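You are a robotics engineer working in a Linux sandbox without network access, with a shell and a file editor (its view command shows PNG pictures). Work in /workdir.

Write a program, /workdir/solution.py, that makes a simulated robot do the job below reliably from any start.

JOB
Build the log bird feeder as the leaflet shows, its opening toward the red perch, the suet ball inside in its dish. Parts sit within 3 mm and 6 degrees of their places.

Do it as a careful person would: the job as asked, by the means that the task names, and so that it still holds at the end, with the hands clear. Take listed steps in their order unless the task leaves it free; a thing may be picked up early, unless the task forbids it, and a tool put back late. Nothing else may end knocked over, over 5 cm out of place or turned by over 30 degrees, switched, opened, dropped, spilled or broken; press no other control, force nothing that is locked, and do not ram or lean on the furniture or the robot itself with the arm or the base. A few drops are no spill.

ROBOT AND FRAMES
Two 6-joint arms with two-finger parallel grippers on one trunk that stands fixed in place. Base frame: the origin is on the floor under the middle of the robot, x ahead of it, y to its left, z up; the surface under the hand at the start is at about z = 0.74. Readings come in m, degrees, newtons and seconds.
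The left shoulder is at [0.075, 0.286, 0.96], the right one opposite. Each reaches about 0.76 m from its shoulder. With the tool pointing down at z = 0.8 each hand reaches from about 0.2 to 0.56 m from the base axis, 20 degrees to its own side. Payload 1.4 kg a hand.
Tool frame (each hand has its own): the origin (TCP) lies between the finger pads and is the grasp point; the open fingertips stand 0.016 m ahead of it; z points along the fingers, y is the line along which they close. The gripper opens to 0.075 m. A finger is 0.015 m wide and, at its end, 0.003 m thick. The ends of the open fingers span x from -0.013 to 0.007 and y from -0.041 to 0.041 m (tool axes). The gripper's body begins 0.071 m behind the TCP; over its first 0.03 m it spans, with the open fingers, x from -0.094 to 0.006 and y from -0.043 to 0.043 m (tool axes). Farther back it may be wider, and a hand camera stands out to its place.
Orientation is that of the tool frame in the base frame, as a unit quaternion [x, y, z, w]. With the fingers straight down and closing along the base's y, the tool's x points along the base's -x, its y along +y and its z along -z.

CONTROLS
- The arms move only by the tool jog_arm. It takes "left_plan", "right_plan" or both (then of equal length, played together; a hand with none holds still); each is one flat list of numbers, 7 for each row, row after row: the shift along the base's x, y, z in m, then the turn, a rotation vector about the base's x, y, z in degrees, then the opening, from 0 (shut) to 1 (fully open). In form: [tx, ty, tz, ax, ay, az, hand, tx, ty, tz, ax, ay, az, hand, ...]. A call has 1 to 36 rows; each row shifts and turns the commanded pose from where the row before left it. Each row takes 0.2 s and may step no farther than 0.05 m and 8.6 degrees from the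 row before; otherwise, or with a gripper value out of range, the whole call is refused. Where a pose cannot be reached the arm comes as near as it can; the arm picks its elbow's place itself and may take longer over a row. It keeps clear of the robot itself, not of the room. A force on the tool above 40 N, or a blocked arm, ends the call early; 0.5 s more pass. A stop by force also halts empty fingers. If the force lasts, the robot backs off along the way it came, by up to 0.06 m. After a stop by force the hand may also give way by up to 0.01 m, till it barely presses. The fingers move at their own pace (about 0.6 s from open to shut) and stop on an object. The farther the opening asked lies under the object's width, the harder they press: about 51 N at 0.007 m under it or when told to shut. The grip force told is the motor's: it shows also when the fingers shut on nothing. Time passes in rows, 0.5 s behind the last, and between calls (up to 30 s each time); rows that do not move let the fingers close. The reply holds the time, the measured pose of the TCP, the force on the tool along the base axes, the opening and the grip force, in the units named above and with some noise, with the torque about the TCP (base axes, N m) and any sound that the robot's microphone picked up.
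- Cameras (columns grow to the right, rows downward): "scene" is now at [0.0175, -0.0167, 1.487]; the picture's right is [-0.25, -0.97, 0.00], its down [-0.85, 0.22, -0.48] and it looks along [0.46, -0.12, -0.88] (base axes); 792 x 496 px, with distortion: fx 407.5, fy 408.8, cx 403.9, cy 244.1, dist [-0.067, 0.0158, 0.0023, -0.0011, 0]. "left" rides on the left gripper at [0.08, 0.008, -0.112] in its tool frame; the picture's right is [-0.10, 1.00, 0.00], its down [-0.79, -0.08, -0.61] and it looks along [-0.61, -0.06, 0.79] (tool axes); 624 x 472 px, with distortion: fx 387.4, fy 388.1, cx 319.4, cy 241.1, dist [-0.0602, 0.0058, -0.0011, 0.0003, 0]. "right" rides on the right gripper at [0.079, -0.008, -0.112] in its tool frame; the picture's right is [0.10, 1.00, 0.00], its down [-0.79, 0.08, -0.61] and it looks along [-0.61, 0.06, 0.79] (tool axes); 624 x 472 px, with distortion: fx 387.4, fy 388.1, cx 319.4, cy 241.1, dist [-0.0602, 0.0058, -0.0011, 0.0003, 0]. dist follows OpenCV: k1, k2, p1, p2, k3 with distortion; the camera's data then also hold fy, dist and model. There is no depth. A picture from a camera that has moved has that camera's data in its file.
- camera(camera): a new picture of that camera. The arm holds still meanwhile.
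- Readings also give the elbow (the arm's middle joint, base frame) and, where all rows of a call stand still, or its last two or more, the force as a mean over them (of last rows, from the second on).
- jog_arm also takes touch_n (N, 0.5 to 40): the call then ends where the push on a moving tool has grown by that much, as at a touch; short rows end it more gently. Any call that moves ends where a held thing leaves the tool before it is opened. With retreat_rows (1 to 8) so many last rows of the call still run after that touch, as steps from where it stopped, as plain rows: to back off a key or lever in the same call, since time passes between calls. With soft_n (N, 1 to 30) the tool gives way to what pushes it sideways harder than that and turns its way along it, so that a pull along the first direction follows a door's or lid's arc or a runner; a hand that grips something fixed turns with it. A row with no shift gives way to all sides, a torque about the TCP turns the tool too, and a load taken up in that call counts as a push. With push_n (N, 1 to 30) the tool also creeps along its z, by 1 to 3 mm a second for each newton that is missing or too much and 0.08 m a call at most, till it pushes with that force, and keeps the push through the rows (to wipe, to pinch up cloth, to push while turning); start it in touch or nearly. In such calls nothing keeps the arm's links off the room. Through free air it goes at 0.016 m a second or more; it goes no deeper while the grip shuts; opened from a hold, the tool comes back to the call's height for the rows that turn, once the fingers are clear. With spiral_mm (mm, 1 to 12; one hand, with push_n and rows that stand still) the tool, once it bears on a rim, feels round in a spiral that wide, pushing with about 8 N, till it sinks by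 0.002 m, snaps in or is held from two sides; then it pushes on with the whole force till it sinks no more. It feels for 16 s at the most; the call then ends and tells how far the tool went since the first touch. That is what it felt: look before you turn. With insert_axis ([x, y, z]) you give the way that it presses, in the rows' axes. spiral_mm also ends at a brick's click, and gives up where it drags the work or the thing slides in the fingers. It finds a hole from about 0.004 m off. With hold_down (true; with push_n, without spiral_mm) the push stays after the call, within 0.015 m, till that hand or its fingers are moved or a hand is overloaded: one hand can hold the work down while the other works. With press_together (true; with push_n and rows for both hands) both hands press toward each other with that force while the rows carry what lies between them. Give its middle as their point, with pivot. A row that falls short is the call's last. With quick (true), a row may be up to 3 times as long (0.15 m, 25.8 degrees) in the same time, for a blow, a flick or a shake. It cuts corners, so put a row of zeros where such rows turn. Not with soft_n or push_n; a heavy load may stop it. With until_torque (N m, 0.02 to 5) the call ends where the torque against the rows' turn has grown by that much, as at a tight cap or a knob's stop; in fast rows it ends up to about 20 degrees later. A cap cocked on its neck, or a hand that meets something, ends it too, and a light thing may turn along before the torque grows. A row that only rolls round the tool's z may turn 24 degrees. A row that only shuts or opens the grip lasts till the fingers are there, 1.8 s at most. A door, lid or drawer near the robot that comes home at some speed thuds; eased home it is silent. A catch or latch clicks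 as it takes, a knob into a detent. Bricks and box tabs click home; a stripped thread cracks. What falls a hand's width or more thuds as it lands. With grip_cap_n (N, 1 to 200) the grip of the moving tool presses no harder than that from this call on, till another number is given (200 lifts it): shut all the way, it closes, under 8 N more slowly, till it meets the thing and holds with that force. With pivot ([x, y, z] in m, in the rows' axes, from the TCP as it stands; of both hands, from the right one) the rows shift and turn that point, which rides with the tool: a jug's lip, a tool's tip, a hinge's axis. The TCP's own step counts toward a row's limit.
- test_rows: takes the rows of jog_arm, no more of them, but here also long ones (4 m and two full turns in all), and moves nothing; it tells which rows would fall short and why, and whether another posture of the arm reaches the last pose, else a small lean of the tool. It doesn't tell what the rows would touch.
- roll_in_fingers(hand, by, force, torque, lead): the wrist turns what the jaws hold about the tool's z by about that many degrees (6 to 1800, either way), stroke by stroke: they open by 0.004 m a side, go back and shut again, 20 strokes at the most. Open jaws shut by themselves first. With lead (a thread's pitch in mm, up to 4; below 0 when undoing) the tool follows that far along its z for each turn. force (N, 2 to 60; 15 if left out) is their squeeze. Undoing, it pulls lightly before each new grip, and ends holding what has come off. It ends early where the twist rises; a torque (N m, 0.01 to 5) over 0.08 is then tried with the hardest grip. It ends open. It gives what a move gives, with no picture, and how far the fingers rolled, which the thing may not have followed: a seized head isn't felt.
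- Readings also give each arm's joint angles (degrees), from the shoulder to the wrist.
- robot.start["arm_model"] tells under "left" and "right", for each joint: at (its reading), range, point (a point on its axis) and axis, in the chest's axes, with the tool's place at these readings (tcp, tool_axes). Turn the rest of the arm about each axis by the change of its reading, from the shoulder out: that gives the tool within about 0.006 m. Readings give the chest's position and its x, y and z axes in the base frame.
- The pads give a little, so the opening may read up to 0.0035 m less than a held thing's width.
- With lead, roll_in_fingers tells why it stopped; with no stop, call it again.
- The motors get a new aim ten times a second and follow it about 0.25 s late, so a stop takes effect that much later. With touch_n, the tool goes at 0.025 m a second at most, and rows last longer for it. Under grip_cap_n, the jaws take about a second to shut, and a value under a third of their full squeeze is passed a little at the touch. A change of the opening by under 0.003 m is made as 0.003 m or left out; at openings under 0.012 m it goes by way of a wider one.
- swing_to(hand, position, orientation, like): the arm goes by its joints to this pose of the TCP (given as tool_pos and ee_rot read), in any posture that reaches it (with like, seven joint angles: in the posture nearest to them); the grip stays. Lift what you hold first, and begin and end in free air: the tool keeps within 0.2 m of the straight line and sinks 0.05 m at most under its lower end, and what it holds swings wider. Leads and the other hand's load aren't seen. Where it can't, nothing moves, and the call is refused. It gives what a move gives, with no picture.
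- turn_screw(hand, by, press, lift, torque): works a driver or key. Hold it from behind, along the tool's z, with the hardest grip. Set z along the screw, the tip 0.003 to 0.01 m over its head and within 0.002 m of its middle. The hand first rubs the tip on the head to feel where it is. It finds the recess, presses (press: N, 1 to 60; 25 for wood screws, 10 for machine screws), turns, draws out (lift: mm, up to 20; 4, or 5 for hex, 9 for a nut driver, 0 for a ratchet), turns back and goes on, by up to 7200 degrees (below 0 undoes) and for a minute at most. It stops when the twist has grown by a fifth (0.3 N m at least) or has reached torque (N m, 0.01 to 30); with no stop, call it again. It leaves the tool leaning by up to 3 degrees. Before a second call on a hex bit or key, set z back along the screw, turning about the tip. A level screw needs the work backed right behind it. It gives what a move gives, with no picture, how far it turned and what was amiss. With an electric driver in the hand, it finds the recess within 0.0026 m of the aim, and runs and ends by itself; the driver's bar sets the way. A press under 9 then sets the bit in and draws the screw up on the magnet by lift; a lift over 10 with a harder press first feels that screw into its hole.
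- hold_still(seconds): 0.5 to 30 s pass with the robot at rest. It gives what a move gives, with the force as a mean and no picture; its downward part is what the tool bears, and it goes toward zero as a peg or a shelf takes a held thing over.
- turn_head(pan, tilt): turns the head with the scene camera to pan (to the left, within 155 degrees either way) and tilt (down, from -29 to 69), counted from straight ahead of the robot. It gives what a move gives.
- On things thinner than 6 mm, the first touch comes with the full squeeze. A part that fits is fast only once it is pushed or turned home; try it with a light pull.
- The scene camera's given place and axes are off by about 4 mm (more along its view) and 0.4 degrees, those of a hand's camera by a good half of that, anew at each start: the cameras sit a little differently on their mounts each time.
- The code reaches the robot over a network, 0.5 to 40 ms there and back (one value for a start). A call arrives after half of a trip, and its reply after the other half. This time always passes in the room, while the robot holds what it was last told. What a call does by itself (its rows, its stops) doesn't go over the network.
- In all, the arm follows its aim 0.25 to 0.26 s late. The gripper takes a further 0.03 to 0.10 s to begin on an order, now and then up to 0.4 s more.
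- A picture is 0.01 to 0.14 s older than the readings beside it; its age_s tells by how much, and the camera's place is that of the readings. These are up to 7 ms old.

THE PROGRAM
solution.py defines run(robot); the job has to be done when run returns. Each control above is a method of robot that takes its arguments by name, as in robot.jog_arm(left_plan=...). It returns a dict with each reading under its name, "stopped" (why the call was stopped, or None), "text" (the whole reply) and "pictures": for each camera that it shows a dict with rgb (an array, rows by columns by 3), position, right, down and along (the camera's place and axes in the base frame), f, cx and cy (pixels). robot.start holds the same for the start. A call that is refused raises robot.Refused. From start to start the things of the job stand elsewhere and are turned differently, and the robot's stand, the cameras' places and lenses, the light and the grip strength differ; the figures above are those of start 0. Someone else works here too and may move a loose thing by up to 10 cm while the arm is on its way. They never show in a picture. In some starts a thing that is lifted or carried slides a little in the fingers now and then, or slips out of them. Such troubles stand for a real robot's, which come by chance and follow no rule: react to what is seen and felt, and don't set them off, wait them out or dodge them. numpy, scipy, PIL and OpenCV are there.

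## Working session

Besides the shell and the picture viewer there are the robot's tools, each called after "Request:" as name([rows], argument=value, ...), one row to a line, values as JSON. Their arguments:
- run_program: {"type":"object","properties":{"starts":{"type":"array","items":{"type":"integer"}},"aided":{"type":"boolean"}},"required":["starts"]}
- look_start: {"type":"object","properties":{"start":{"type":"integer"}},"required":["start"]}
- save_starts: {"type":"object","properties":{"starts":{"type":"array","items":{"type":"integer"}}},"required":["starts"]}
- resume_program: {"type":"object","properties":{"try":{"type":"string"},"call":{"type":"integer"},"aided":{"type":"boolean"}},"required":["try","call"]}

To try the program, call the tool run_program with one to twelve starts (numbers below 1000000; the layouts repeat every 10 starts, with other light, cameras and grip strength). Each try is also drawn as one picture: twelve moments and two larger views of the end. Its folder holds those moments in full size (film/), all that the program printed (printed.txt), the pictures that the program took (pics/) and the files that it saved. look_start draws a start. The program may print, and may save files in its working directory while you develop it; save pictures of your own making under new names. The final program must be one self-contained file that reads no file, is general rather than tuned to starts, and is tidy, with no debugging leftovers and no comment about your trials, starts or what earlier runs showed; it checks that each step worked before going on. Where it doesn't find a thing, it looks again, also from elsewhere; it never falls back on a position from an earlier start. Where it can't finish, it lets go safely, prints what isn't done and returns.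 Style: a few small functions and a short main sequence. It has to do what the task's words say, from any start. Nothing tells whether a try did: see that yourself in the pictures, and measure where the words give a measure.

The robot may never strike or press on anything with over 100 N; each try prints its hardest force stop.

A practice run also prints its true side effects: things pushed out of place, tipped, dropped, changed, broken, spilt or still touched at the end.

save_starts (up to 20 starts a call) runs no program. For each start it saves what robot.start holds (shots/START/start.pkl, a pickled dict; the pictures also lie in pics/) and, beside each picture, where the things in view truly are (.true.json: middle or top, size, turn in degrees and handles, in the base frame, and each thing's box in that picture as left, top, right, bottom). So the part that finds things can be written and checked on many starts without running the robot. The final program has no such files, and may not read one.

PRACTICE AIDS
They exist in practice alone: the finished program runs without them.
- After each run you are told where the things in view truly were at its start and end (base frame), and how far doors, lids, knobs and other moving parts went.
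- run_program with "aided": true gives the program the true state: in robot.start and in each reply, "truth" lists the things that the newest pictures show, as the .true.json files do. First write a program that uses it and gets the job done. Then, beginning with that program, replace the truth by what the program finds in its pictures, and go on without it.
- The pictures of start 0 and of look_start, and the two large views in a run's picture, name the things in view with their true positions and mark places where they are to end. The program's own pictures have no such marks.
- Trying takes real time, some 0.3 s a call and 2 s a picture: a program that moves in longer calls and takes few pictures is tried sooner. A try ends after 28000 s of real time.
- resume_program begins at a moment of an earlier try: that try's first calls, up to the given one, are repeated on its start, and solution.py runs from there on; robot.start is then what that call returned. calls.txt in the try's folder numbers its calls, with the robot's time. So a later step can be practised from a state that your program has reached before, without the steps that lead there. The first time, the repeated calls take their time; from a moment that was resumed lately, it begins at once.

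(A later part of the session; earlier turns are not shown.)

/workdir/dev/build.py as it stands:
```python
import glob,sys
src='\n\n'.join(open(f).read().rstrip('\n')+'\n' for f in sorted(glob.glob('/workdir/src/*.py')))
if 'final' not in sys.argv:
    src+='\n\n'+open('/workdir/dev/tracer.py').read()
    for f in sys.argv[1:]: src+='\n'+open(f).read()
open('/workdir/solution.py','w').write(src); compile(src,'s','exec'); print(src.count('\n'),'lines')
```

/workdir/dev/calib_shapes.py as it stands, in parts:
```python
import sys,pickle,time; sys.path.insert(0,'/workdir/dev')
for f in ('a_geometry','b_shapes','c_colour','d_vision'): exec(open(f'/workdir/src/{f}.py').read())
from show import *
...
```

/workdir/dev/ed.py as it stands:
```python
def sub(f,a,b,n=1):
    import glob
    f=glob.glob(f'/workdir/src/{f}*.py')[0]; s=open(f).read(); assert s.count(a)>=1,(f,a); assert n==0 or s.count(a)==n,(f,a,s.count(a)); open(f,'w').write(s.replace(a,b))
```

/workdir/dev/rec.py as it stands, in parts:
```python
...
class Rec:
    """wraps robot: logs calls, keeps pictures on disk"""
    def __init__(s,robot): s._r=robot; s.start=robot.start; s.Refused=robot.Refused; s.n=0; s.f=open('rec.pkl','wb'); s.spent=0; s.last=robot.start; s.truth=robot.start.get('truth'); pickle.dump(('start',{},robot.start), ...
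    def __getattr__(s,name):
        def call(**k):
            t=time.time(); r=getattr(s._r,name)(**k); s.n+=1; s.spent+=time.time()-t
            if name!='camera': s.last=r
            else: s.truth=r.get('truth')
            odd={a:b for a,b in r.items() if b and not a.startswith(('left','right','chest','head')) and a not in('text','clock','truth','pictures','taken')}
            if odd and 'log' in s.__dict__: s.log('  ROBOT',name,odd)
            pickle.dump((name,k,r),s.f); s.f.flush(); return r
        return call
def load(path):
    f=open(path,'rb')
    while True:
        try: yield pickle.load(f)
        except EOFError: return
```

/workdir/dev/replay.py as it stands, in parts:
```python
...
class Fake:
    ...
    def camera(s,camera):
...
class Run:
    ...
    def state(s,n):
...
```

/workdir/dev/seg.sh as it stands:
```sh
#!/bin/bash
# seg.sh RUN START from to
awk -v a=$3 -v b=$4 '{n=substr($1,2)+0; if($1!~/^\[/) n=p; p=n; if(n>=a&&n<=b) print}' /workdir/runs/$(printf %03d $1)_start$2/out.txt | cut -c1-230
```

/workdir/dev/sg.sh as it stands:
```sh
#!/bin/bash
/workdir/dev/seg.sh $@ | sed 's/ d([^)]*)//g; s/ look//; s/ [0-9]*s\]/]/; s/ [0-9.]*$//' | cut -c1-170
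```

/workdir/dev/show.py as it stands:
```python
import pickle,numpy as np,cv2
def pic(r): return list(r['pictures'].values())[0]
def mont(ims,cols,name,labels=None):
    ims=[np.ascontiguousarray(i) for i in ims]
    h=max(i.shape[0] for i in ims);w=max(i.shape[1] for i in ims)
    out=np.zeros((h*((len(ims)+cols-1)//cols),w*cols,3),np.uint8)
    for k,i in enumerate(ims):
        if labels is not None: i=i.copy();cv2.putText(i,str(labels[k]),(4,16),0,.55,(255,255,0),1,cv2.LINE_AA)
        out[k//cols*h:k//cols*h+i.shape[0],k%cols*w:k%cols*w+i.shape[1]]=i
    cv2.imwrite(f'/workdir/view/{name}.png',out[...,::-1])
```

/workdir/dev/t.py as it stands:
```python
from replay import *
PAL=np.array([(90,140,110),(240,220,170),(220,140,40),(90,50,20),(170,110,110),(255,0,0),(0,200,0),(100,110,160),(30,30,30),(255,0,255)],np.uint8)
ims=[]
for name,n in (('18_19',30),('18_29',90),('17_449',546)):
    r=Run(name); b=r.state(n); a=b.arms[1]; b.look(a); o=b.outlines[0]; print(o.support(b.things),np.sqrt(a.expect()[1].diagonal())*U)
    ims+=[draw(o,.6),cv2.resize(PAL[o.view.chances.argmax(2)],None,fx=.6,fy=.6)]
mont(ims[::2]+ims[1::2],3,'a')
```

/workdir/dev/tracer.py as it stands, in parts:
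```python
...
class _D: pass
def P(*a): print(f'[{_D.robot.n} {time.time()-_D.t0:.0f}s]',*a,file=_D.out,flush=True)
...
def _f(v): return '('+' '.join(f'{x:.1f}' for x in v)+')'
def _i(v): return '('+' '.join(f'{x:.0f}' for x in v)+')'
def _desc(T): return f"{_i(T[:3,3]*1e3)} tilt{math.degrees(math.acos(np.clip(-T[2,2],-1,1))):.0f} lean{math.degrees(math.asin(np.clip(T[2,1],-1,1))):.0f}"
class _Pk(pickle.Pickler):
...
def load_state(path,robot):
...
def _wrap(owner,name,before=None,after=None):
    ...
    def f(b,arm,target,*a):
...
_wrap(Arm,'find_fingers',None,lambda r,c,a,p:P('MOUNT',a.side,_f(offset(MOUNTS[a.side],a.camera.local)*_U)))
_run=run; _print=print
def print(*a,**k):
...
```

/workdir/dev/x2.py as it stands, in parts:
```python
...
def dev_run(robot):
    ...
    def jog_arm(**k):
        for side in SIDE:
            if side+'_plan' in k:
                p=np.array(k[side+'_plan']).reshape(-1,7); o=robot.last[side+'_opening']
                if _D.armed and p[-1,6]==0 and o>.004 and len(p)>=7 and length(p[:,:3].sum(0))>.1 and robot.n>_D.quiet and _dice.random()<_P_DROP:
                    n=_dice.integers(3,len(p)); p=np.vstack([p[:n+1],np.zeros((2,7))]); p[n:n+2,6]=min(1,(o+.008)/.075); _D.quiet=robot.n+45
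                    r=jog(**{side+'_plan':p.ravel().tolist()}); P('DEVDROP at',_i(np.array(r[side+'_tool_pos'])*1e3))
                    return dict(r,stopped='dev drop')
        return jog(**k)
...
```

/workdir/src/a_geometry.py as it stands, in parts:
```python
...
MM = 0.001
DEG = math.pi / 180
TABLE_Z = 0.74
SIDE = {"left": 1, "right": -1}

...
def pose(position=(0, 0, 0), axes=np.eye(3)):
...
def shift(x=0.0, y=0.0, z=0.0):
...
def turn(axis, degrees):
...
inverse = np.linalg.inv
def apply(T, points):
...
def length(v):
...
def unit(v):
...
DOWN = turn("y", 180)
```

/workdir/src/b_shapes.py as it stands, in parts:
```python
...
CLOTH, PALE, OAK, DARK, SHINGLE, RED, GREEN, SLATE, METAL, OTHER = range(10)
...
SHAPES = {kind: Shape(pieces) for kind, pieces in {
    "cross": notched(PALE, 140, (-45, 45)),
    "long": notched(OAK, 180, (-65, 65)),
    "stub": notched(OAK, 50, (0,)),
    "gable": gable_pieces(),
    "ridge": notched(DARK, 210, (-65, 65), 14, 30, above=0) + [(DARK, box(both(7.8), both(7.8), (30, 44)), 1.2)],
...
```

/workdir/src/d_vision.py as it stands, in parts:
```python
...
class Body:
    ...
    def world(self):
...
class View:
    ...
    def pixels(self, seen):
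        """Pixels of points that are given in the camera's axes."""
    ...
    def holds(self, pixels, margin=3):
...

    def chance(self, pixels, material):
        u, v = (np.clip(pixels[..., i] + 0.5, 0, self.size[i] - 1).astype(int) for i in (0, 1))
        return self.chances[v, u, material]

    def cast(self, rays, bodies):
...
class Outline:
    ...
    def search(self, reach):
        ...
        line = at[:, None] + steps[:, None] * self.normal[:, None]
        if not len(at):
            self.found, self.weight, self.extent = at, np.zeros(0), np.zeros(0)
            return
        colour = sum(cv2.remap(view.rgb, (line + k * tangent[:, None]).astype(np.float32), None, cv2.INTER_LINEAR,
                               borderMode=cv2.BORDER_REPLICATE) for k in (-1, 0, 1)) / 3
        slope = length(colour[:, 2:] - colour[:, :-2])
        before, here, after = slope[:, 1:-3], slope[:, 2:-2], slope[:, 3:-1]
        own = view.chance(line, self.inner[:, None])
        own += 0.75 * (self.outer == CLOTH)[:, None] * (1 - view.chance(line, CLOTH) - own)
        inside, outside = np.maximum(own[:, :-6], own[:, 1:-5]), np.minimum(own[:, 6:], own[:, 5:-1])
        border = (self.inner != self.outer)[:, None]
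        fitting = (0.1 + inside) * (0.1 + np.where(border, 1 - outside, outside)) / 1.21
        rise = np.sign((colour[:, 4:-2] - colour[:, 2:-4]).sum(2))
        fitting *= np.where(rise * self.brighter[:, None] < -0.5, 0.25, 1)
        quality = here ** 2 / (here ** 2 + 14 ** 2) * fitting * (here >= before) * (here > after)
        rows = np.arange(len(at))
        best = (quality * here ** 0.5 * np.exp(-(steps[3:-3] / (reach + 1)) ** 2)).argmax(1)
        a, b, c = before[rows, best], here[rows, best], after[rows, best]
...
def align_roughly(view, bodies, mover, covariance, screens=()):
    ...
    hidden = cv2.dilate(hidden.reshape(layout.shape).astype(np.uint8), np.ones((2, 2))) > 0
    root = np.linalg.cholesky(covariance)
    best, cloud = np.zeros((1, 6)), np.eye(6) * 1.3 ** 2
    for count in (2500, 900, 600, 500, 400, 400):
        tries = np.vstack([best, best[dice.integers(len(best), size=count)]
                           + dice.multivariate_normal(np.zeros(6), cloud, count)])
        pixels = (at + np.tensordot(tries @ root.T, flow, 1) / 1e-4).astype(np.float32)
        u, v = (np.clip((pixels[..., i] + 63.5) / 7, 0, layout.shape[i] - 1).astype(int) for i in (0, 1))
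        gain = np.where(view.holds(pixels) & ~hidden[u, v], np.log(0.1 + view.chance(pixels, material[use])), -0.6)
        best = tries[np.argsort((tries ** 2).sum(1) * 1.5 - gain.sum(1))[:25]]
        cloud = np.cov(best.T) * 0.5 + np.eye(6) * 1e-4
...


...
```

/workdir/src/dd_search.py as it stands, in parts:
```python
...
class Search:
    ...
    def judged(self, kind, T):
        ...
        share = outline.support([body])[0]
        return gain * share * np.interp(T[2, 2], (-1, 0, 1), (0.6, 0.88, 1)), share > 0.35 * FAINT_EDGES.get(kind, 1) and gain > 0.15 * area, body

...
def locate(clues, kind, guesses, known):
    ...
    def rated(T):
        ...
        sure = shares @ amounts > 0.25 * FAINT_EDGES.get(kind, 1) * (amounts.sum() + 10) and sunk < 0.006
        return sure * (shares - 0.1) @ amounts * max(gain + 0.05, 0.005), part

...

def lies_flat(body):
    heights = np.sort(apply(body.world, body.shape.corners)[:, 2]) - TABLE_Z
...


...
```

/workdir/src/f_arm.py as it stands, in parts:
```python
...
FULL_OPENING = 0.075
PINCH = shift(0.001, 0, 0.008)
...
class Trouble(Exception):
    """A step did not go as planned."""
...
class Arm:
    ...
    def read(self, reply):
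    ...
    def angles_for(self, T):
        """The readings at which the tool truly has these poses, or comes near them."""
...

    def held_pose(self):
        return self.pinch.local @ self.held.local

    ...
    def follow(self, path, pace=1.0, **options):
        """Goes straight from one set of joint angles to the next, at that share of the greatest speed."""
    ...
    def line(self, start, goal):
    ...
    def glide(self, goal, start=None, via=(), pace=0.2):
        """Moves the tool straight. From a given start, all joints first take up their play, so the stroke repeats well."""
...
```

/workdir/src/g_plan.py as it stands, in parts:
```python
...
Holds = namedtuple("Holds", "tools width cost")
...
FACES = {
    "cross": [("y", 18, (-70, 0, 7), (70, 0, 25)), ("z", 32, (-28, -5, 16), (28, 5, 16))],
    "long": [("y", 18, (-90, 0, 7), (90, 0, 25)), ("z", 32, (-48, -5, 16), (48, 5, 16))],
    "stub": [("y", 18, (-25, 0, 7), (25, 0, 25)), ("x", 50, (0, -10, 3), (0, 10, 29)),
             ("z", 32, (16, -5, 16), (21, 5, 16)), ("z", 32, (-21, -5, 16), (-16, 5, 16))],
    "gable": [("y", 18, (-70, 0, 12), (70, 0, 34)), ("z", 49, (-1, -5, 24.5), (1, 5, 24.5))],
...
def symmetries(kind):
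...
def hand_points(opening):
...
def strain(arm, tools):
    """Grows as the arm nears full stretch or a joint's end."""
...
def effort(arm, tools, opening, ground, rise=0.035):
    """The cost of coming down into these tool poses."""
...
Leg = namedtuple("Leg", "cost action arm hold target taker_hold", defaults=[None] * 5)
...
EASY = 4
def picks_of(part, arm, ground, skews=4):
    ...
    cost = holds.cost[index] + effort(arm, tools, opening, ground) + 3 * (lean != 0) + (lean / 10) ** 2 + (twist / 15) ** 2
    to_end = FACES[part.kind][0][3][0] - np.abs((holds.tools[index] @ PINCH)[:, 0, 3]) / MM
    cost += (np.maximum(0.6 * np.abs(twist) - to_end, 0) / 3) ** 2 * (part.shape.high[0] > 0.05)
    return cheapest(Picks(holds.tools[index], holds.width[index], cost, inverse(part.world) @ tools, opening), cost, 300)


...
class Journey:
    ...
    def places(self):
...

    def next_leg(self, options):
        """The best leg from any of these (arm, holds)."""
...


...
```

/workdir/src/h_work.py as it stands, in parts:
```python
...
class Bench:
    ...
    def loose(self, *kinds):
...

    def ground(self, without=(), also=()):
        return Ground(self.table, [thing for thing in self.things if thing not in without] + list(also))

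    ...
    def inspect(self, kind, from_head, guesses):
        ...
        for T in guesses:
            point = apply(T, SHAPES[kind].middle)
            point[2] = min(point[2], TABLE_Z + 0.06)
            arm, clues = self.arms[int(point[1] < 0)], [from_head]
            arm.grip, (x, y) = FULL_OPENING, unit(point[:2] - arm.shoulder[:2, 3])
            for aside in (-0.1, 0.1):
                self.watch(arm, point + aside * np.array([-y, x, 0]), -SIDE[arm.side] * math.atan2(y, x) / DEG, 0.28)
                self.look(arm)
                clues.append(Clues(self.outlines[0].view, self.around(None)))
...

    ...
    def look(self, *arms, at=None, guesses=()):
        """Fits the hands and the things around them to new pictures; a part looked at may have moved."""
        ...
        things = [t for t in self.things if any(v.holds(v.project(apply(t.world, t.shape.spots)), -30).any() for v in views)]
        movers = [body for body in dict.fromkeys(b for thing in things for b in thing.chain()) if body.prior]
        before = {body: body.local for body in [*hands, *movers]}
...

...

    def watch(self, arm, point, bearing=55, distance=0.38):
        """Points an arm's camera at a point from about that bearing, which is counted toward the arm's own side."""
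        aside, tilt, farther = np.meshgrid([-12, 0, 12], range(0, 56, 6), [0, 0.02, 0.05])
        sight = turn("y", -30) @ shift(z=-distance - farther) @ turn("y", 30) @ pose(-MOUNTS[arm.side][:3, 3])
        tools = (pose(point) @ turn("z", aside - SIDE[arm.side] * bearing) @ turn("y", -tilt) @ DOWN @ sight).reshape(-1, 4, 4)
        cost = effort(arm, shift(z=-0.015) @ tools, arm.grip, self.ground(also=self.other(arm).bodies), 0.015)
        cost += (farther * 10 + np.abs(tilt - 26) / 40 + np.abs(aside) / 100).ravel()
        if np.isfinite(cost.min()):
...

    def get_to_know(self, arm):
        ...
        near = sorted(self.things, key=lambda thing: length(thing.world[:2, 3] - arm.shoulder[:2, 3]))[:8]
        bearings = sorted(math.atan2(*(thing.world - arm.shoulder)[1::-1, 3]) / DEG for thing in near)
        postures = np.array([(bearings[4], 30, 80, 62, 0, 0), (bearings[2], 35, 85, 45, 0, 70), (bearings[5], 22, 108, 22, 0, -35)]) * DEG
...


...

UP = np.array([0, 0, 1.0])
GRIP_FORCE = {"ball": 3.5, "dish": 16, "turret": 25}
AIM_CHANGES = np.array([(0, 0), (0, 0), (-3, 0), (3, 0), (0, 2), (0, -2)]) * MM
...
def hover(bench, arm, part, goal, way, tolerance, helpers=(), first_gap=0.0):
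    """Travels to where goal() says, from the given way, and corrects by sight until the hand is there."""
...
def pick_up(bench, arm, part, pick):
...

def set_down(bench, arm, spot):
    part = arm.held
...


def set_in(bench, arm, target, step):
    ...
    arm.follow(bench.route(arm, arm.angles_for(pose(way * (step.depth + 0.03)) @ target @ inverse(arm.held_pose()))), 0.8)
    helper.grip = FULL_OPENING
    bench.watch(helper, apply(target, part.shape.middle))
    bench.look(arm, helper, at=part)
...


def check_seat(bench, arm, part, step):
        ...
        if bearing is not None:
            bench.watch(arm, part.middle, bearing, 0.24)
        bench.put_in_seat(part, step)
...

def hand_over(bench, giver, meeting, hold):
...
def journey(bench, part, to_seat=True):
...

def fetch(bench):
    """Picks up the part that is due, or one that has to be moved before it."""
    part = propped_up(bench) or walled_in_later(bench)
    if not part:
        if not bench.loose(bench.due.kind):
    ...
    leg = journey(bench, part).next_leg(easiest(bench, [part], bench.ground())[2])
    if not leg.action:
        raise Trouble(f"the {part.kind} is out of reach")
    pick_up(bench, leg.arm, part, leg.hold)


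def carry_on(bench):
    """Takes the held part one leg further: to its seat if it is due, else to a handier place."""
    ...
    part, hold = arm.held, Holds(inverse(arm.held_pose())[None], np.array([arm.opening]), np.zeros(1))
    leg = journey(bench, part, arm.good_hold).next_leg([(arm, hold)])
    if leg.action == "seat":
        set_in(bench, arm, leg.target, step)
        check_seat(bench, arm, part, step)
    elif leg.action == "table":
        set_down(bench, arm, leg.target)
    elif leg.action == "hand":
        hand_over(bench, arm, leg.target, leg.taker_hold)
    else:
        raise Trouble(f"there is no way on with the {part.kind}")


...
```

View /workdir/view/a.png

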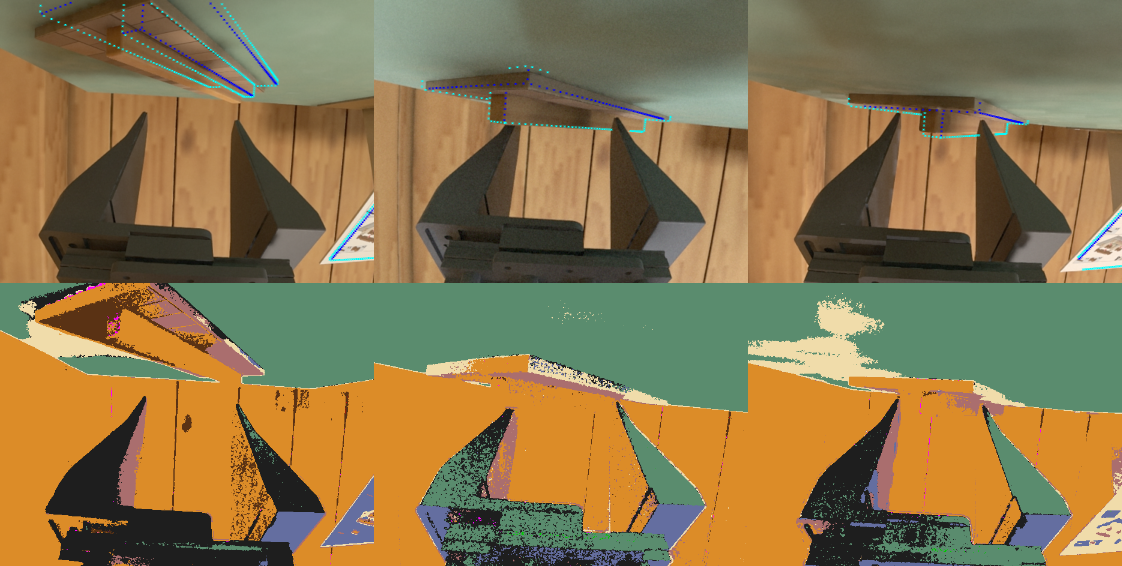

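```bash
cd /workdir/dev; export OMP_NUM_THREADS=1; cat > e.py <<'EOF'
from ed import sub
sub('d_vision','''        gain = np.where(view.holds(pixels) & ~hidden[u, v], np.log(0.1 + view.chance(pixels, material[use])), -0.6)
''','''        gain = np.where(view.holds(pixels) & ~hidden[u, v], np.log(0.1 + view.likeness(pixels, material[use], 0.4)), -0.6)
''')
sub('d_vision','''        own = view.chance(line, self.inner[:, None])
        own += 0.75 * (self.outer == CLOTH)[:, None] * (1 - view.chance(line, CLOTH) - own)
''','''        own = view.likeness(line, self.inner[:, None], 0.75 * (self.outer == CLOTH)[:, None])
''')
sub('d_vision','''    def chance(self, pixels, material):
        u, v = (np.clip(pixels[..., i] + 0.5, 0, self.size[i] - 1).astype(int) for i in (0, 1))
        return self.chances[v, u, material]
''','''    def likeness(self, pixels, material, lenience):
        """The chance that pixels show a material; anything else but cloth counts by that lenience."""
        u, v = (np.clip(pixels[..., i] + 0.5, 0, self.size[i] - 1).astype(int) for i in (0, 1))
        own = self.chances[v, u, material]
        return own + lenience * (material != CLOTH) * (1 - self.chances[v, u, CLOTH] - own)
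''')
sub('dd_search','''        return sure * (shares - 0.1) @ amounts * max(gain + 0.05, 0.005), part''','''        return sure * (shares - 0.1) @ amounts * max(gain + 0.05, 0.005) * uprightness(part), part''')
sub('dd_search','''gain * share * np.interp(T[2, 2], (-1, 0, 1), (0.6, 0.88, 1)), share''','''gain * share * uprightness(body), share''')
sub('dd_search','''def lies_flat(body):''','''def uprightness(body):
    """Favours the way up that a thing is most likely to have."""
    return np.interp((body.world @ symmetries(body.kind))[:, 2, 2].max(), (-1, 0, 1), (0.3 if body.kind == "dish" else 0.6, 0.88, 1))


def lies_flat(body):''')
sub('g_plan','''    to_end = FACES[part.kind][0][3][0] - np.abs((holds.tools[index] @ PINCH)[:, 0, 3]) / MM
    cost += (np.maximum(0.6 * np.abs(twist) - to_end, 0) / 3) ** 2 * (part.shape.high[0] > 0.05)
''','''    to_end = (part.shape.high[0] - np.abs((holds.tools[index] @ PINCH)[:, 0, 3])) / MM
    cost += (np.maximum(0.5 * np.abs(twist) - to_end, 0) / 3) ** 2
''')
sub('g_plan','''    def next_leg(self, options):''','''    def put_away(self, arm):
        """The last resort for an awkward hold: the part goes onto the table whichever way up it comes."""
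        tools = (self.places[0][:, None] @ turn("y", [0, -25, -50]) @ DOWN).reshape(-1, 4, 4)
        points = np.vstack([apply(arm.held_pose(), arm.held.shape.corners), hand_points(arm.opening) + [0, 0, 0.004]])
        tools = shift(z=TABLE_Z + 0.002 - apply(tools, points)[..., 2].min(1)) @ tools
        cost = effort(arm, tools, arm.opening + 0.016, self.ground)
        return Leg(cost.min(), "table", arm, target=tools[cost.argmin()] @ arm.held_pose())

    def next_leg(self, options):''')
sub('h_work','''        movers = [body for body in dict.fromkeys(''','''        things = things or [self.base]
        movers = [body for body in dict.fromkeys(''')
sub('h_work','''    def watch(self, arm, point, bearing=55, distance=0.38):
        """Points an arm's camera at a point from about that bearing, which is counted toward the arm's own side."""''','''    def watch(self, arm, point, bearing, distance, best_tilt=26):
        """Points an arm's camera at a point, looking along about that bearing."""''')
sub('h_work','turn("z", aside - SIDE[arm.side] * bearing)','turn("z", bearing + aside)')
sub('h_work','np.abs(tilt - 26) / 40','np.abs(tilt - best_tilt) / 40')
sub('h_work','bench.watch(helper, apply(target, part.shape.middle))','bench.watch(helper, apply(target, part.shape.middle), -55 * SIDE[helper.side], 0.38)')
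sub('h_work','bench.watch(arm, part.middle, bearing, 0.24)','bench.watch(arm, part.middle, -bearing * SIDE[arm.side], 0.24)')
sub('h_work','''            point = apply(T, SHAPES[kind].middle)
            point[2] = min(point[2], TABLE_Z + 0.06)
            arm, clues = self.arms[int(point[1] < 0)], [from_head]
            arm.grip, (x, y) = FULL_OPENING, unit(point[:2] - arm.shoulder[:2, 3])
            for aside in (-0.1, 0.1):
                self.watch(arm, point + aside * np.array([-y, x, 0]), -SIDE[arm.side] * math.atan2(y, x) / DEG, 0.28)
''','''            point = np.minimum(apply(T, SHAPES[kind].middle), [1, 1, TABLE_Z + 0.08]) + 0.07 * UP
            arm, clues = self.nearer_arm(point), [from_head]
            for aside in (-40, 40):
                self.watch(arm, point, arm.bearing(point) + aside, 0.22, 0)
''')
sub('h_work','''    def ground(self, without''','''    def nearer_arm(self, point):
        return min(self.arms, key=lambda arm: length(point - arm.shoulder[:3, 3]))

    def ground(self, without''')
sub('h_work','''        aside, tilt, farther = np.meshgrid([-12, 0, 12], range(0, 56, 6), [0, 0.02, 0.05])
''','''        arm.grip = FULL_OPENING
        aside, tilt, farther = np.meshgrid([-24, -12, 0, 12, 24], range(0, 56, 6), [0, 0.02, 0.05])
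''')
sub('h_work','''    helper.grip = FULL_OPENING
''','')
sub('h_work','''np.abs(aside) / 100''','''(aside / 35) ** 2''')
sub('h_work','''sorted(math.atan2(*(thing.world - arm.shoulder)[1::-1, 3]) / DEG for thing in near)''','''sorted(arm.bearing(thing.middle) for thing in near)''')
sub('f_arm','''    def held_pose(self):''','''    def bearing(self, point):
        return math.atan2(*(point - self.shoulder[:3, 3])[1::-1]) / DEG

    def held_pose(self):''')
sub('h_work','''UP = np.array([0, 0, 1.0])
''','')
sub('a_geometry','''SIDE = {''','''UP = np.array([0, 0, 1.0])
SIDE = {''')
sub('h_work','''def set_down(bench, arm, spot):''','''def draw_near(bench, arm, part):
    """Rests the shut fingertips on a part that is too far to grasp, and slides it toward the shoulder."""
    tops = apply(part.world, part.shape.spots[part.shape.spot_normals @ part.world[2, :3] > 0.5])
    spot = min(tops, key=lambda point: length((point - arm.shoulder[:3, 3])[:2]))
    spot += (part.middle - spot) * [0.2, 0.2, 0]
    tools = pose(spot) @ turn("z", arm.bearing(spot)) @ turn("y", range(-75, -20, 5)) @ DOWN @ shift(-0.008, 0, -0.016)
    touch = inverse(part.world) @ tools[(strain(arm, tools) + 2 * tools[:, 2, 2]).argmin()]
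    arm.grip = 0
    hover(bench, arm, part, lambda: shift(z=0.05) @ part.world @ touch, UP, 0.006, first_gap=0.05)
    pressing = shift(z=-0.009) @ part.world @ touch
    drawn = pose(0.1 * unit((arm.shoulder[:3, 3] - spot) * [1, 1, 0])) @ pressing
    arm.glide(pressing)
    arm.follow(arm.line(pressing, drawn), 0.2)
    arm.glide(shift(z=0.05) @ drawn)


def set_down(bench, arm, spot):''')
sub('h_work','''    if not leg.action:
        raise Trouble(f"the {part.kind} is out of reach")
    pick_up(bench, leg.arm, part, leg.hold)
''','''    arm = bench.nearer_arm(part.middle)
    far = length((part.middle - arm.shoulder[:3, 3])[:2]) > 0.55
    if not leg.action or (far and part.kind == "roof" and leg.hold.cost > EASY):
        draw_near(bench, arm, part)
    else:
        pick_up(bench, leg.arm, part, leg.hold)
''')
sub('h_work','''    leg = journey(bench, part, arm.good_hold).next_leg([(arm, hold)])
''','''    plan = journey(bench, part, arm.good_hold)
    leg = plan.next_leg([(arm, hold)])
''')
sub('h_work','''    elif leg.action == "table":
        set_down(bench, arm, leg.target)
    elif leg.action == "hand":
        hand_over(bench, arm, leg.target, leg.taker_hold)
    else:
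        raise Trouble(f"there is no way on with the {part.kind}")
''','''    elif leg.action == "hand":
        hand_over(bench, arm, leg.target, leg.taker_hold)
    else:
        set_down(bench, arm, leg.target if leg.action else plan.last_resort(arm))
''')
sub('g_plan','''    def put_away(self, arm):
        """The last resort for an awkward hold: the part goes onto the table whichever way up it comes."""''','''    def last_resort(self, arm):
        """A pose in which a part in an awkward hold can be let go on the table, whichever way up it comes."""''')
sub('g_plan','''        cost = effort(arm, tools, arm.opening + 0.016, self.ground)
        return Leg(cost.min(), "table", arm, target=tools[cost.argmin()] @ arm.held_pose())''','''        return tools[effort(arm, tools, arm.opening + 0.016, self.ground).argmin()] @ arm.held_pose()''')
sub('h_work','''        fetch(bench)
    carry_on(bench)
''','''        fetch(bench)
    if bench.holder:
        carry_on(bench)
''')
t=open('tracer.py').read()
t=t.replace("_run=run;","""def _dn(b,arm,part): _D.part=part; _D.goal=None; P('DRAG',part.kind,arm.side,_i(part.middle*1e3))
_wrap(None,'draw_near',_dn)
_run=run;""")
open('tracer.py','w').write(t)
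EOF
python e.py; grep -n "\.chance(" ../src/*.py; python t.py; cat > t2.py <<'EOF'
from replay import *
r=Run('18_23'); n=[n for n in r.states if r.state(n).holder][-1]; b=r.state(n); a=b.holder; print(a.held_pose().round(3),a.opening)
J=journey(b,a.held); h=Holds(inverse(a.held_pose())[None], np.array([a.opening]), np.zeros(1))
print([f(a,h).cost for f in (J.to_seat,J.to_table,J.to_other_hand)]); print(J.last_resort(a))
EOF
python t2.py; ./sg.sh 18 23 66 76 | head -6
```

```text
(np.float64(0.25292846576972877), np.float64(258.6874640463614)) [0.95 1.29 1.37 0.38 0.3  0.33]
(np.float64(0.03641743280366858), np.float64(93.19379392796807)) [1.36 1.45 1.46 0.43 0.4  0.41]
(np.float64(0.03660676209725904), np.float64(109.29365452548763)) [1.28 1.38 1.41 0.39 0.37 0.39]
[[-0.45 -0.44 -0.77  0.01]
 [-0.71  0.71  0.01  0.  ]
 [ 0.54  0.55 -0.63  0.01]
 [ 0.    0.    0.    1.  ]] 0.0532
[np.float64(inf), np.float64(inf), np.float64(inf)]
[[ 0.69  0.14  0.71  0.28]
 [-0.48  0.82  0.31  0.05]
 [-0.54 -0.55  0.63  0.76]
 [ 0.    0.    0.    1.  ]]
[67]   r sup.59 part.31/64 err(1.8 1.0 1.1 -0.3 1.0 -0.1) F(-5 -1 1)
[69]   shut 53.2 16.3 F(6 -0 0)
[71]   r sup.63 part.50/65 pinch(-5.2 0.6 -4.6 0.4 -1.9 -0.5) err(6.9 -0.6 5.5 -0.4 2.9 0.5) T(4 -2 -2) F(6 1 -1)
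[71] !! Trouble: there is no way on with the dish
[74] survey True 19 gone [] new []
[74] === STEP 0 dish
```

```bash
cd /workdir/dev; export OMP_NUM_THREADS=1; cat > e.py <<'EOF'
from ed import sub
sub('g_plan','turn("y", [0, -25, -50]) @ DOWN','turn("y", range(-60, 61, 20)) @ DOWN')
sub('g_plan','''        return tools[effort(arm, tools, arm.opening + 0.016, self.ground).argmin()] @ arm.held_pose()''','''        poses = tools @ arm.held_pose()
        return poses[(effort(arm, tools, arm.opening + 0.016, self.ground) - 20 * poses[:, 2, 2] + 300 * poses[:, 2, 3]).argmin()]''')
EOF
python e.py; python t2.py | tail -4; sed -i "s/if _D.armed and p/if _D.armed and _D.part.kind!='dish' and p/" x2.py; python build.py x2.py; rm -rf ../bak/src019; cp -r ../src ../bak/src019
```

```text
[[ 0.99  0.09  0.14  0.32]
 [-0.11  0.99  0.12  0.09]
 [-0.12 -0.14  0.98  0.75]
 [ 0.    0.    0.    1.  ]]
1945 lines
```

Request:
run_program(starts=[19,29,21,23], aided=true)

```text
start 19: the program ran to its end; ended at 447 s after 173 calls; force stops 0; side effects: none; picture: runs/019_start19/film.png
truly, at the start (base frame, m): pale cross log middle [0.43, 0.004, 0.756], turned 1.0 degrees; pale cross log middle [0.351, -0.097, 0.756], turned -66.0 degrees; pale cross log middle [0.445, 0.11, 0.756], turned -3.0 degrees; pale cross log middle [0.404, 0.165, 0.756], turned -9.0 degrees; long log middle [0.438, -0.307, 0.756], turned -2.0 degrees; long log middle [0.41, -0.523, 0.756], turned -126.0 degrees; long log middle [0.542, -0.398, 0.756], turned -10.0 degrees; corner stub middle [0.559, -0.503, 0.756], turned -176.0 degrees; corner stub middle [0.658, -0.264, 0.756], turned 57.0 degrees; pale gable middle [0.471, 0.045, 0.764], turned 177.0 degrees; pale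 gable middle [0.632, 0.151, 0.764], turned 2.0 degrees; dark ridge beam middle [0.519, -0.346, 0.762], turned -2.0 degrees; shingle roof panel middle [0.496, 0.32, 0.75], turned -39.0 degrees; shingle roof panel middle [0.735, -0.604, 0.75], turned -144.0 degrees; red bell turret middle [0.635, -0.115, 0.773], turned -99.0 degrees; green feed dish middle [0.658, 0.013, 0.75], turned -102.0 degrees
truly, at the end (base frame, m): pale cross log middle [0.43, 0.004, 0.756], turned 1.0 degrees; pale cross log middle [0.351, -0.097, 0.756], turned -66.0 degrees; pale cross log middle [0.445, 0.11, 0.756], turned -3.0 degrees; pale cross log middle [0.404, 0.165, 0.756], turned -9.0 degrees; long log middle [0.438, -0.307, 0.756], turned -2.0 degrees; long log middle [0.41, -0.523, 0.756], turned -126.0 degrees; long log middle [0.542, -0.398, 0.756], turned -10.0 degrees; corner stub middle [0.559, -0.503, 0.756], turned -176.0 degrees; corner stub middle [0.658, -0.264, 0.756], turned 57.0 degrees; pale gable middle [0.471, 0.045, 0.764], turned 177.0 degrees; pale gable middle [0.632, 0.151, 0.764], turned 2.0 degrees; dark ridge beam middle [0.519, -0.346, 0.762], turned -2.0 degrees; shingle roof panel middle [0.496, 0.32, 0.75], turned -39.0 degrees; shingle roof panel middle [0.753, -0.616, 0.75], turned -134.0 degrees; red bell turret middle [0.635, -0.115, 0.773], turned -99.0 degrees; green feed dish middle [0.658, 0.013, 0.75], turned -102.0 degrees
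Not done: dish, ball, cross, cross, long, stub, stub, cross, cross, long, long, gable, gable, ridge, roof, roof, turret

start 29: the program ran to its end; ended at 448 s after 178 calls; force stops 0; side effects: none; picture: runs/019_start29/film.png
truly, at the start (base frame, m): pale cross log middle [0.43, 0.004, 0.756], turned 1.0 degrees; pale cross log middle [0.351, -0.097, 0.756], turned -66.0 degrees; pale cross log middle [0.445, 0.11, 0.756], turned -3.0 degrees; pale cross log middle [0.404, 0.165, 0.756], turned -9.0 degrees; long log middle [0.438, -0.307, 0.756], turned -2.0 degrees; long log middle [0.41, -0.523, 0.756], turned -126.0 degrees; long log middle [0.542, -0.398, 0.756], turned -10.0 degrees; corner stub middle [0.559, -0.503, 0.756], turned -176.0 degrees; corner stub middle [0.658, -0.264, 0.756], turned 57.0 degrees; pale gable middle [0.471, 0.045, 0.764], turned 177.0 degrees; pale gable middle [0.632, 0.151, 0.764], turned 2.0 degrees; dark ridge beam middle [0.519, -0.346, 0.762], turned -2.0 degrees; shingle roof panel middle [0.496, 0.32, 0.75], turned -39.0 degrees; shingle roof panel middle [0.735, -0.604, 0.75], turned -144.0 degrees; red bell turret middle [0.635, -0.115, 0.773], turned -99.0 degrees; green feed dish middle [0.658, 0.013, 0.75], turned -102.0 degrees
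truly, at the end (base frame, m): pale cross log middle [0.43, 0.004, 0.756], turned 1.0 degrees; pale cross log middle [0.351, -0.097, 0.756], turned -66.0 degrees; pale cross log middle [0.445, 0.11, 0.756], turned -3.0 degrees; pale cross log middle [0.404, 0.165, 0.756], turned -9.0 degrees; long log middle [0.438, -0.307, 0.756], turned -2.0 degrees; long log middle [0.41, -0.523, 0.756], turned -126.0 degrees; long log middle [0.542, -0.398, 0.756], turned -10.0 degrees; corner stub middle [0.559, -0.503, 0.756], turned -176.0 degrees; corner stub middle [0.658, -0.264, 0.756], turned 57.0 degrees; pale gable middle [0.471, 0.045, 0.764], turned 177.0 degrees; pale gable middle [0.632, 0.151, 0.764], turned 2.0 degrees; dark ridge beam middle [0.519, -0.346, 0.762], turned -2.0 degrees; shingle roof panel middle [0.496, 0.32, 0.75], turned -39.0 degrees; shingle roof panel middle [0.752, -0.615, 0.75], turned -135.0 degrees; red bell turret middle [0.635, -0.115, 0.773], turned -99.0 degrees; green feed dish middle [0.658, 0.013, 0.75], turned -102.0 degrees
Not done: dish, ball, cross, cross, long, stub, stub, cross, cross, long, long, gable, gable, ridge, roof, roof, turret

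start 21: the program ran to its end; ended at 1958 s after 1037 calls; force stops 0; side effects: none; picture: runs/019_start21/film.png
truly, at the start (base frame, m): pale cross log middle [0.47, -0.042, 0.756], turned -6.0 degrees; pale cross log middle [0.467, 0.004, 0.756], turned 0.0 degrees; pale cross log middle [0.341, 0.066, 0.756], turned -17.0 degrees; pale cross log middle [0.494, 0.082, 0.756], turned -32.0 degrees; long log middle [0.486, -0.356, 0.756], turned 1.0 degrees; long log middle [0.497, -0.395, 0.756], turned 2.0 degrees; long log middle [0.439, -0.437, 0.756], turned 179.0 degrees; corner stub middle [0.399, -0.546, 0.756], turned -52.0 degrees; pale gable middle [0.616, 0.089, 0.764], turned -93.0 degrees; pale gable middle [0.752, 0.127, 0.764], turned -6.0 degrees; dark ridge beam middle [0.453, -0.48, 0.762], turned 3.0 degrees; shingle roof panel middle [0.548, 0.268, 0.75], turned 153.0 degrees; red bell turret middle [0.649, -0.329, 0.773], turned -79.0 degrees; green feed dish middle [0.655, -0.034, 0.75], turned -78.0 degrees; suet ball middle [0.647, -0.119, 0.76], turned -107.0 degrees; feeder base middle [0.505, -0.2, 0.763], turned -90.0 degrees
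truly, at the end (base frame, m): pale cross log middle [0.505, -0.135, 0.825], turned 0.0 degrees; pale cross log middle [0.505, -0.265, 0.825], turned 0.0 degrees; pale cross log middle [0.506, -0.265, 0.789], turned 0.0 degrees; pale cross log middle [0.505, -0.136, 0.789], turned 0.0 degrees; long log middle [0.46, -0.2, 0.843], turned -90.0 degrees; long log middle [0.551, -0.2, 0.843], turned -90.0 degrees; long log middle [0.551, -0.2, 0.807], turned -90.0 degrees; corner stub middle [0.459, -0.136, 0.807], turned 90.0 degrees; corner stub middle [0.46, -0.266, 0.807], turned -90.0 degrees; pale gable middle [0.506, -0.264, 0.869], turned 0.0 degrees; pale gable middle [0.505, -0.135, 0.869], turned 0.0 degrees; dark ridge beam middle [0.506, -0.2, 0.9], turned -90.0 degrees; shingle roof panel middle [0.56, -0.2, 0.882], turned 90.0 degrees; shingle roof panel middle [0.451, -0.2, 0.882], turned -90.0 degrees; red bell turret middle [0.506, -0.2, 0.941], turned -91.0 degrees
Trouble: the fingers missed the dish
Trouble: the fingers missed the dish
Trouble: the fingers missed the dish
Trouble: the dish does not sit right
Trouble: the dish has slipped out of the fingers
Trouble: the dish does not go into its seat
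Trouble: the ball has slipped out of the fingers
Trouble: the cross has slipped out of the fingers
Trouble: the left arm stopped in row 4 (left hand): the held thing left the tool; the commanded pose is now the measured one
Trouble: the fingers missed the cross
Trouble: the cross has slipped out of the fingers
Trouble: the gable has slipped out of the fingers
Trouble: the roof has slipped out of the fingers

start 23: the program ran to its end; ended at 1731 s after 849 calls; force stops 8, the hardest at 52 N; side effects: none; picture: runs/019_start23/film.png
truly, at the start (base frame, m): pale cross log middle [0.315, -0.173, 0.756], turned -144.0 degrees; pale cross log middle [0.503, -0.04, 0.756], turned -6.0 degrees; pale cross log middle [0.45, 0.055, 0.756], turned -14.0 degrees; pale cross log middle [0.465, 0.105, 0.756], turned 0.0 degrees; long log middle [0.317, -0.46, 0.756], turned 6.0 degrees; long log middle [0.514, -0.382, 0.756], turned 12.0 degrees; long log middle [0.691, -0.562, 0.756], turned 108.0 degrees; corner stub middle [0.404, -0.54, 0.756], turned -8.0 degrees; corner stub middle [0.541, -0.607, 0.756], turned -142.0 degrees; pale gable middle [0.601, 0.304, 0.764], turned 0.0 degrees; pale gable middle [0.637, 0.043, 0.764], turned 153.0 degrees; dark ridge beam middle [0.515, -0.5, 0.762], turned 0.0 degrees; shingle roof panel middle [0.502, 0.2, 0.75], turned 11.0 degrees; shingle roof panel middle [0.382, -0.668, 0.75], turned 149.0 degrees; red bell turret middle [0.309, -0.336, 0.773], turned 141.0 degrees; green feed dish middle [0.642, -0.221, 0.75], turned 154.0 degrees
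truly, at the end (base frame, m): pale cross log middle [0.504, -0.136, 0.789], turned 180.0 degrees; pale cross log middle [0.503, -0.267, 0.825], turned 0.0 degrees; pale cross log middle [0.504, -0.266, 0.789], turned 0.0 degrees; pale cross log middle [0.503, -0.137, 0.825], turned 0.0 degrees; long log middle [0.547, -0.203, 0.843], turned -90.0 degrees; long log middle [0.548, -0.202, 0.807], turned 90.0 degrees; long log middle [0.457, -0.203, 0.843], turned -90.0 degrees; corner stub middle [0.459, -0.137, 0.807], turned 90.0 degrees; corner stub middle [0.459, -0.267, 0.807], turned -90.0 degrees; pale gable middle [0.501, -0.269, 0.869], turned 0.0 degrees; pale gable middle [0.501, -0.139, 0.869], turned -180.0 degrees; dark ridge beam middle [0.473, -0.206, 0.892], turned 90.0 degrees; shingle roof panel middle [0.659, -0.121, 0.75], turned 90.0 degrees; shingle roof panel middle [0.382, -0.668, 0.75], turned 149.0 degrees; red bell turret middle [0.309, -0.336, 0.773], turned 141.0 degrees; green feed dish middle [0.503, -0.2, 0.772], turned 116.0 degrees
Trouble: the ball is not where it was
Trouble: the ball has slipped out of the fingers
Trouble: the cross has slipped out of the fingers
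Trouble: the stub has slipped out of the fingers
Trouble: the long has slipped out of the fingers
Trouble: the gable has slipped out of the fingers
Trouble: the gable has slipped out of the fingers
Trouble: the roof has slipped out of the fingers
Trouble: the roof is not where it was
Trouble: the right arm stopped in row 7 (right hand): the force on the tool passed its limit at 48 N (the readings are from after the stop); the commanded pose is now the measured one
Trouble: the right arm stopped in row 7 (right hand): the force on the tool passed its limit at 48 N (the readings are from after the stop); the commanded pose is now the measured one
Trouble: the right arm dev drop
Trouble: the roof is not where it was
Trouble: the roof is not where it was
Trouble: the right arm stopped in row 6 (right hand): the arm was blocked (hand on something outside); the commanded pose is now the measured one
Trouble: the right arm stopped in row 8 (right hand): the force on the tool passed its limit at 49 N (the readings are from after the stop); the commanded pose is now the measured one
Trouble: the right arm stopped in row 8 (right hand): the force on the tool passed its limit at 50 N (the readings are from after the stop); the commanded pose is now the measured one
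Trouble: the right arm stopped in row 8 (right hand): the force on the tool passed its limit at 49 N (the readings are from after the stop); the commanded pose is now the measured one
Trouble: the right arm stopped in row 8 (right hand): the force on the tool passed its limit at 50 N (the readings are from after the stop); the commanded pose is now the measured one
Trouble: the right arm stopped in row 8 (right hand): the force on the tool passed its limit at 50 N (the readings are from after the stop); the commanded pose is now the measured one
Trouble: the right arm stopped in row 8 (right hand): the force on the tool passed its limit at 52 N (the readings are from after the stop); the commanded pose is now the measured one
Trouble: the right arm dev drop
Not done: roof, roof, turret
```

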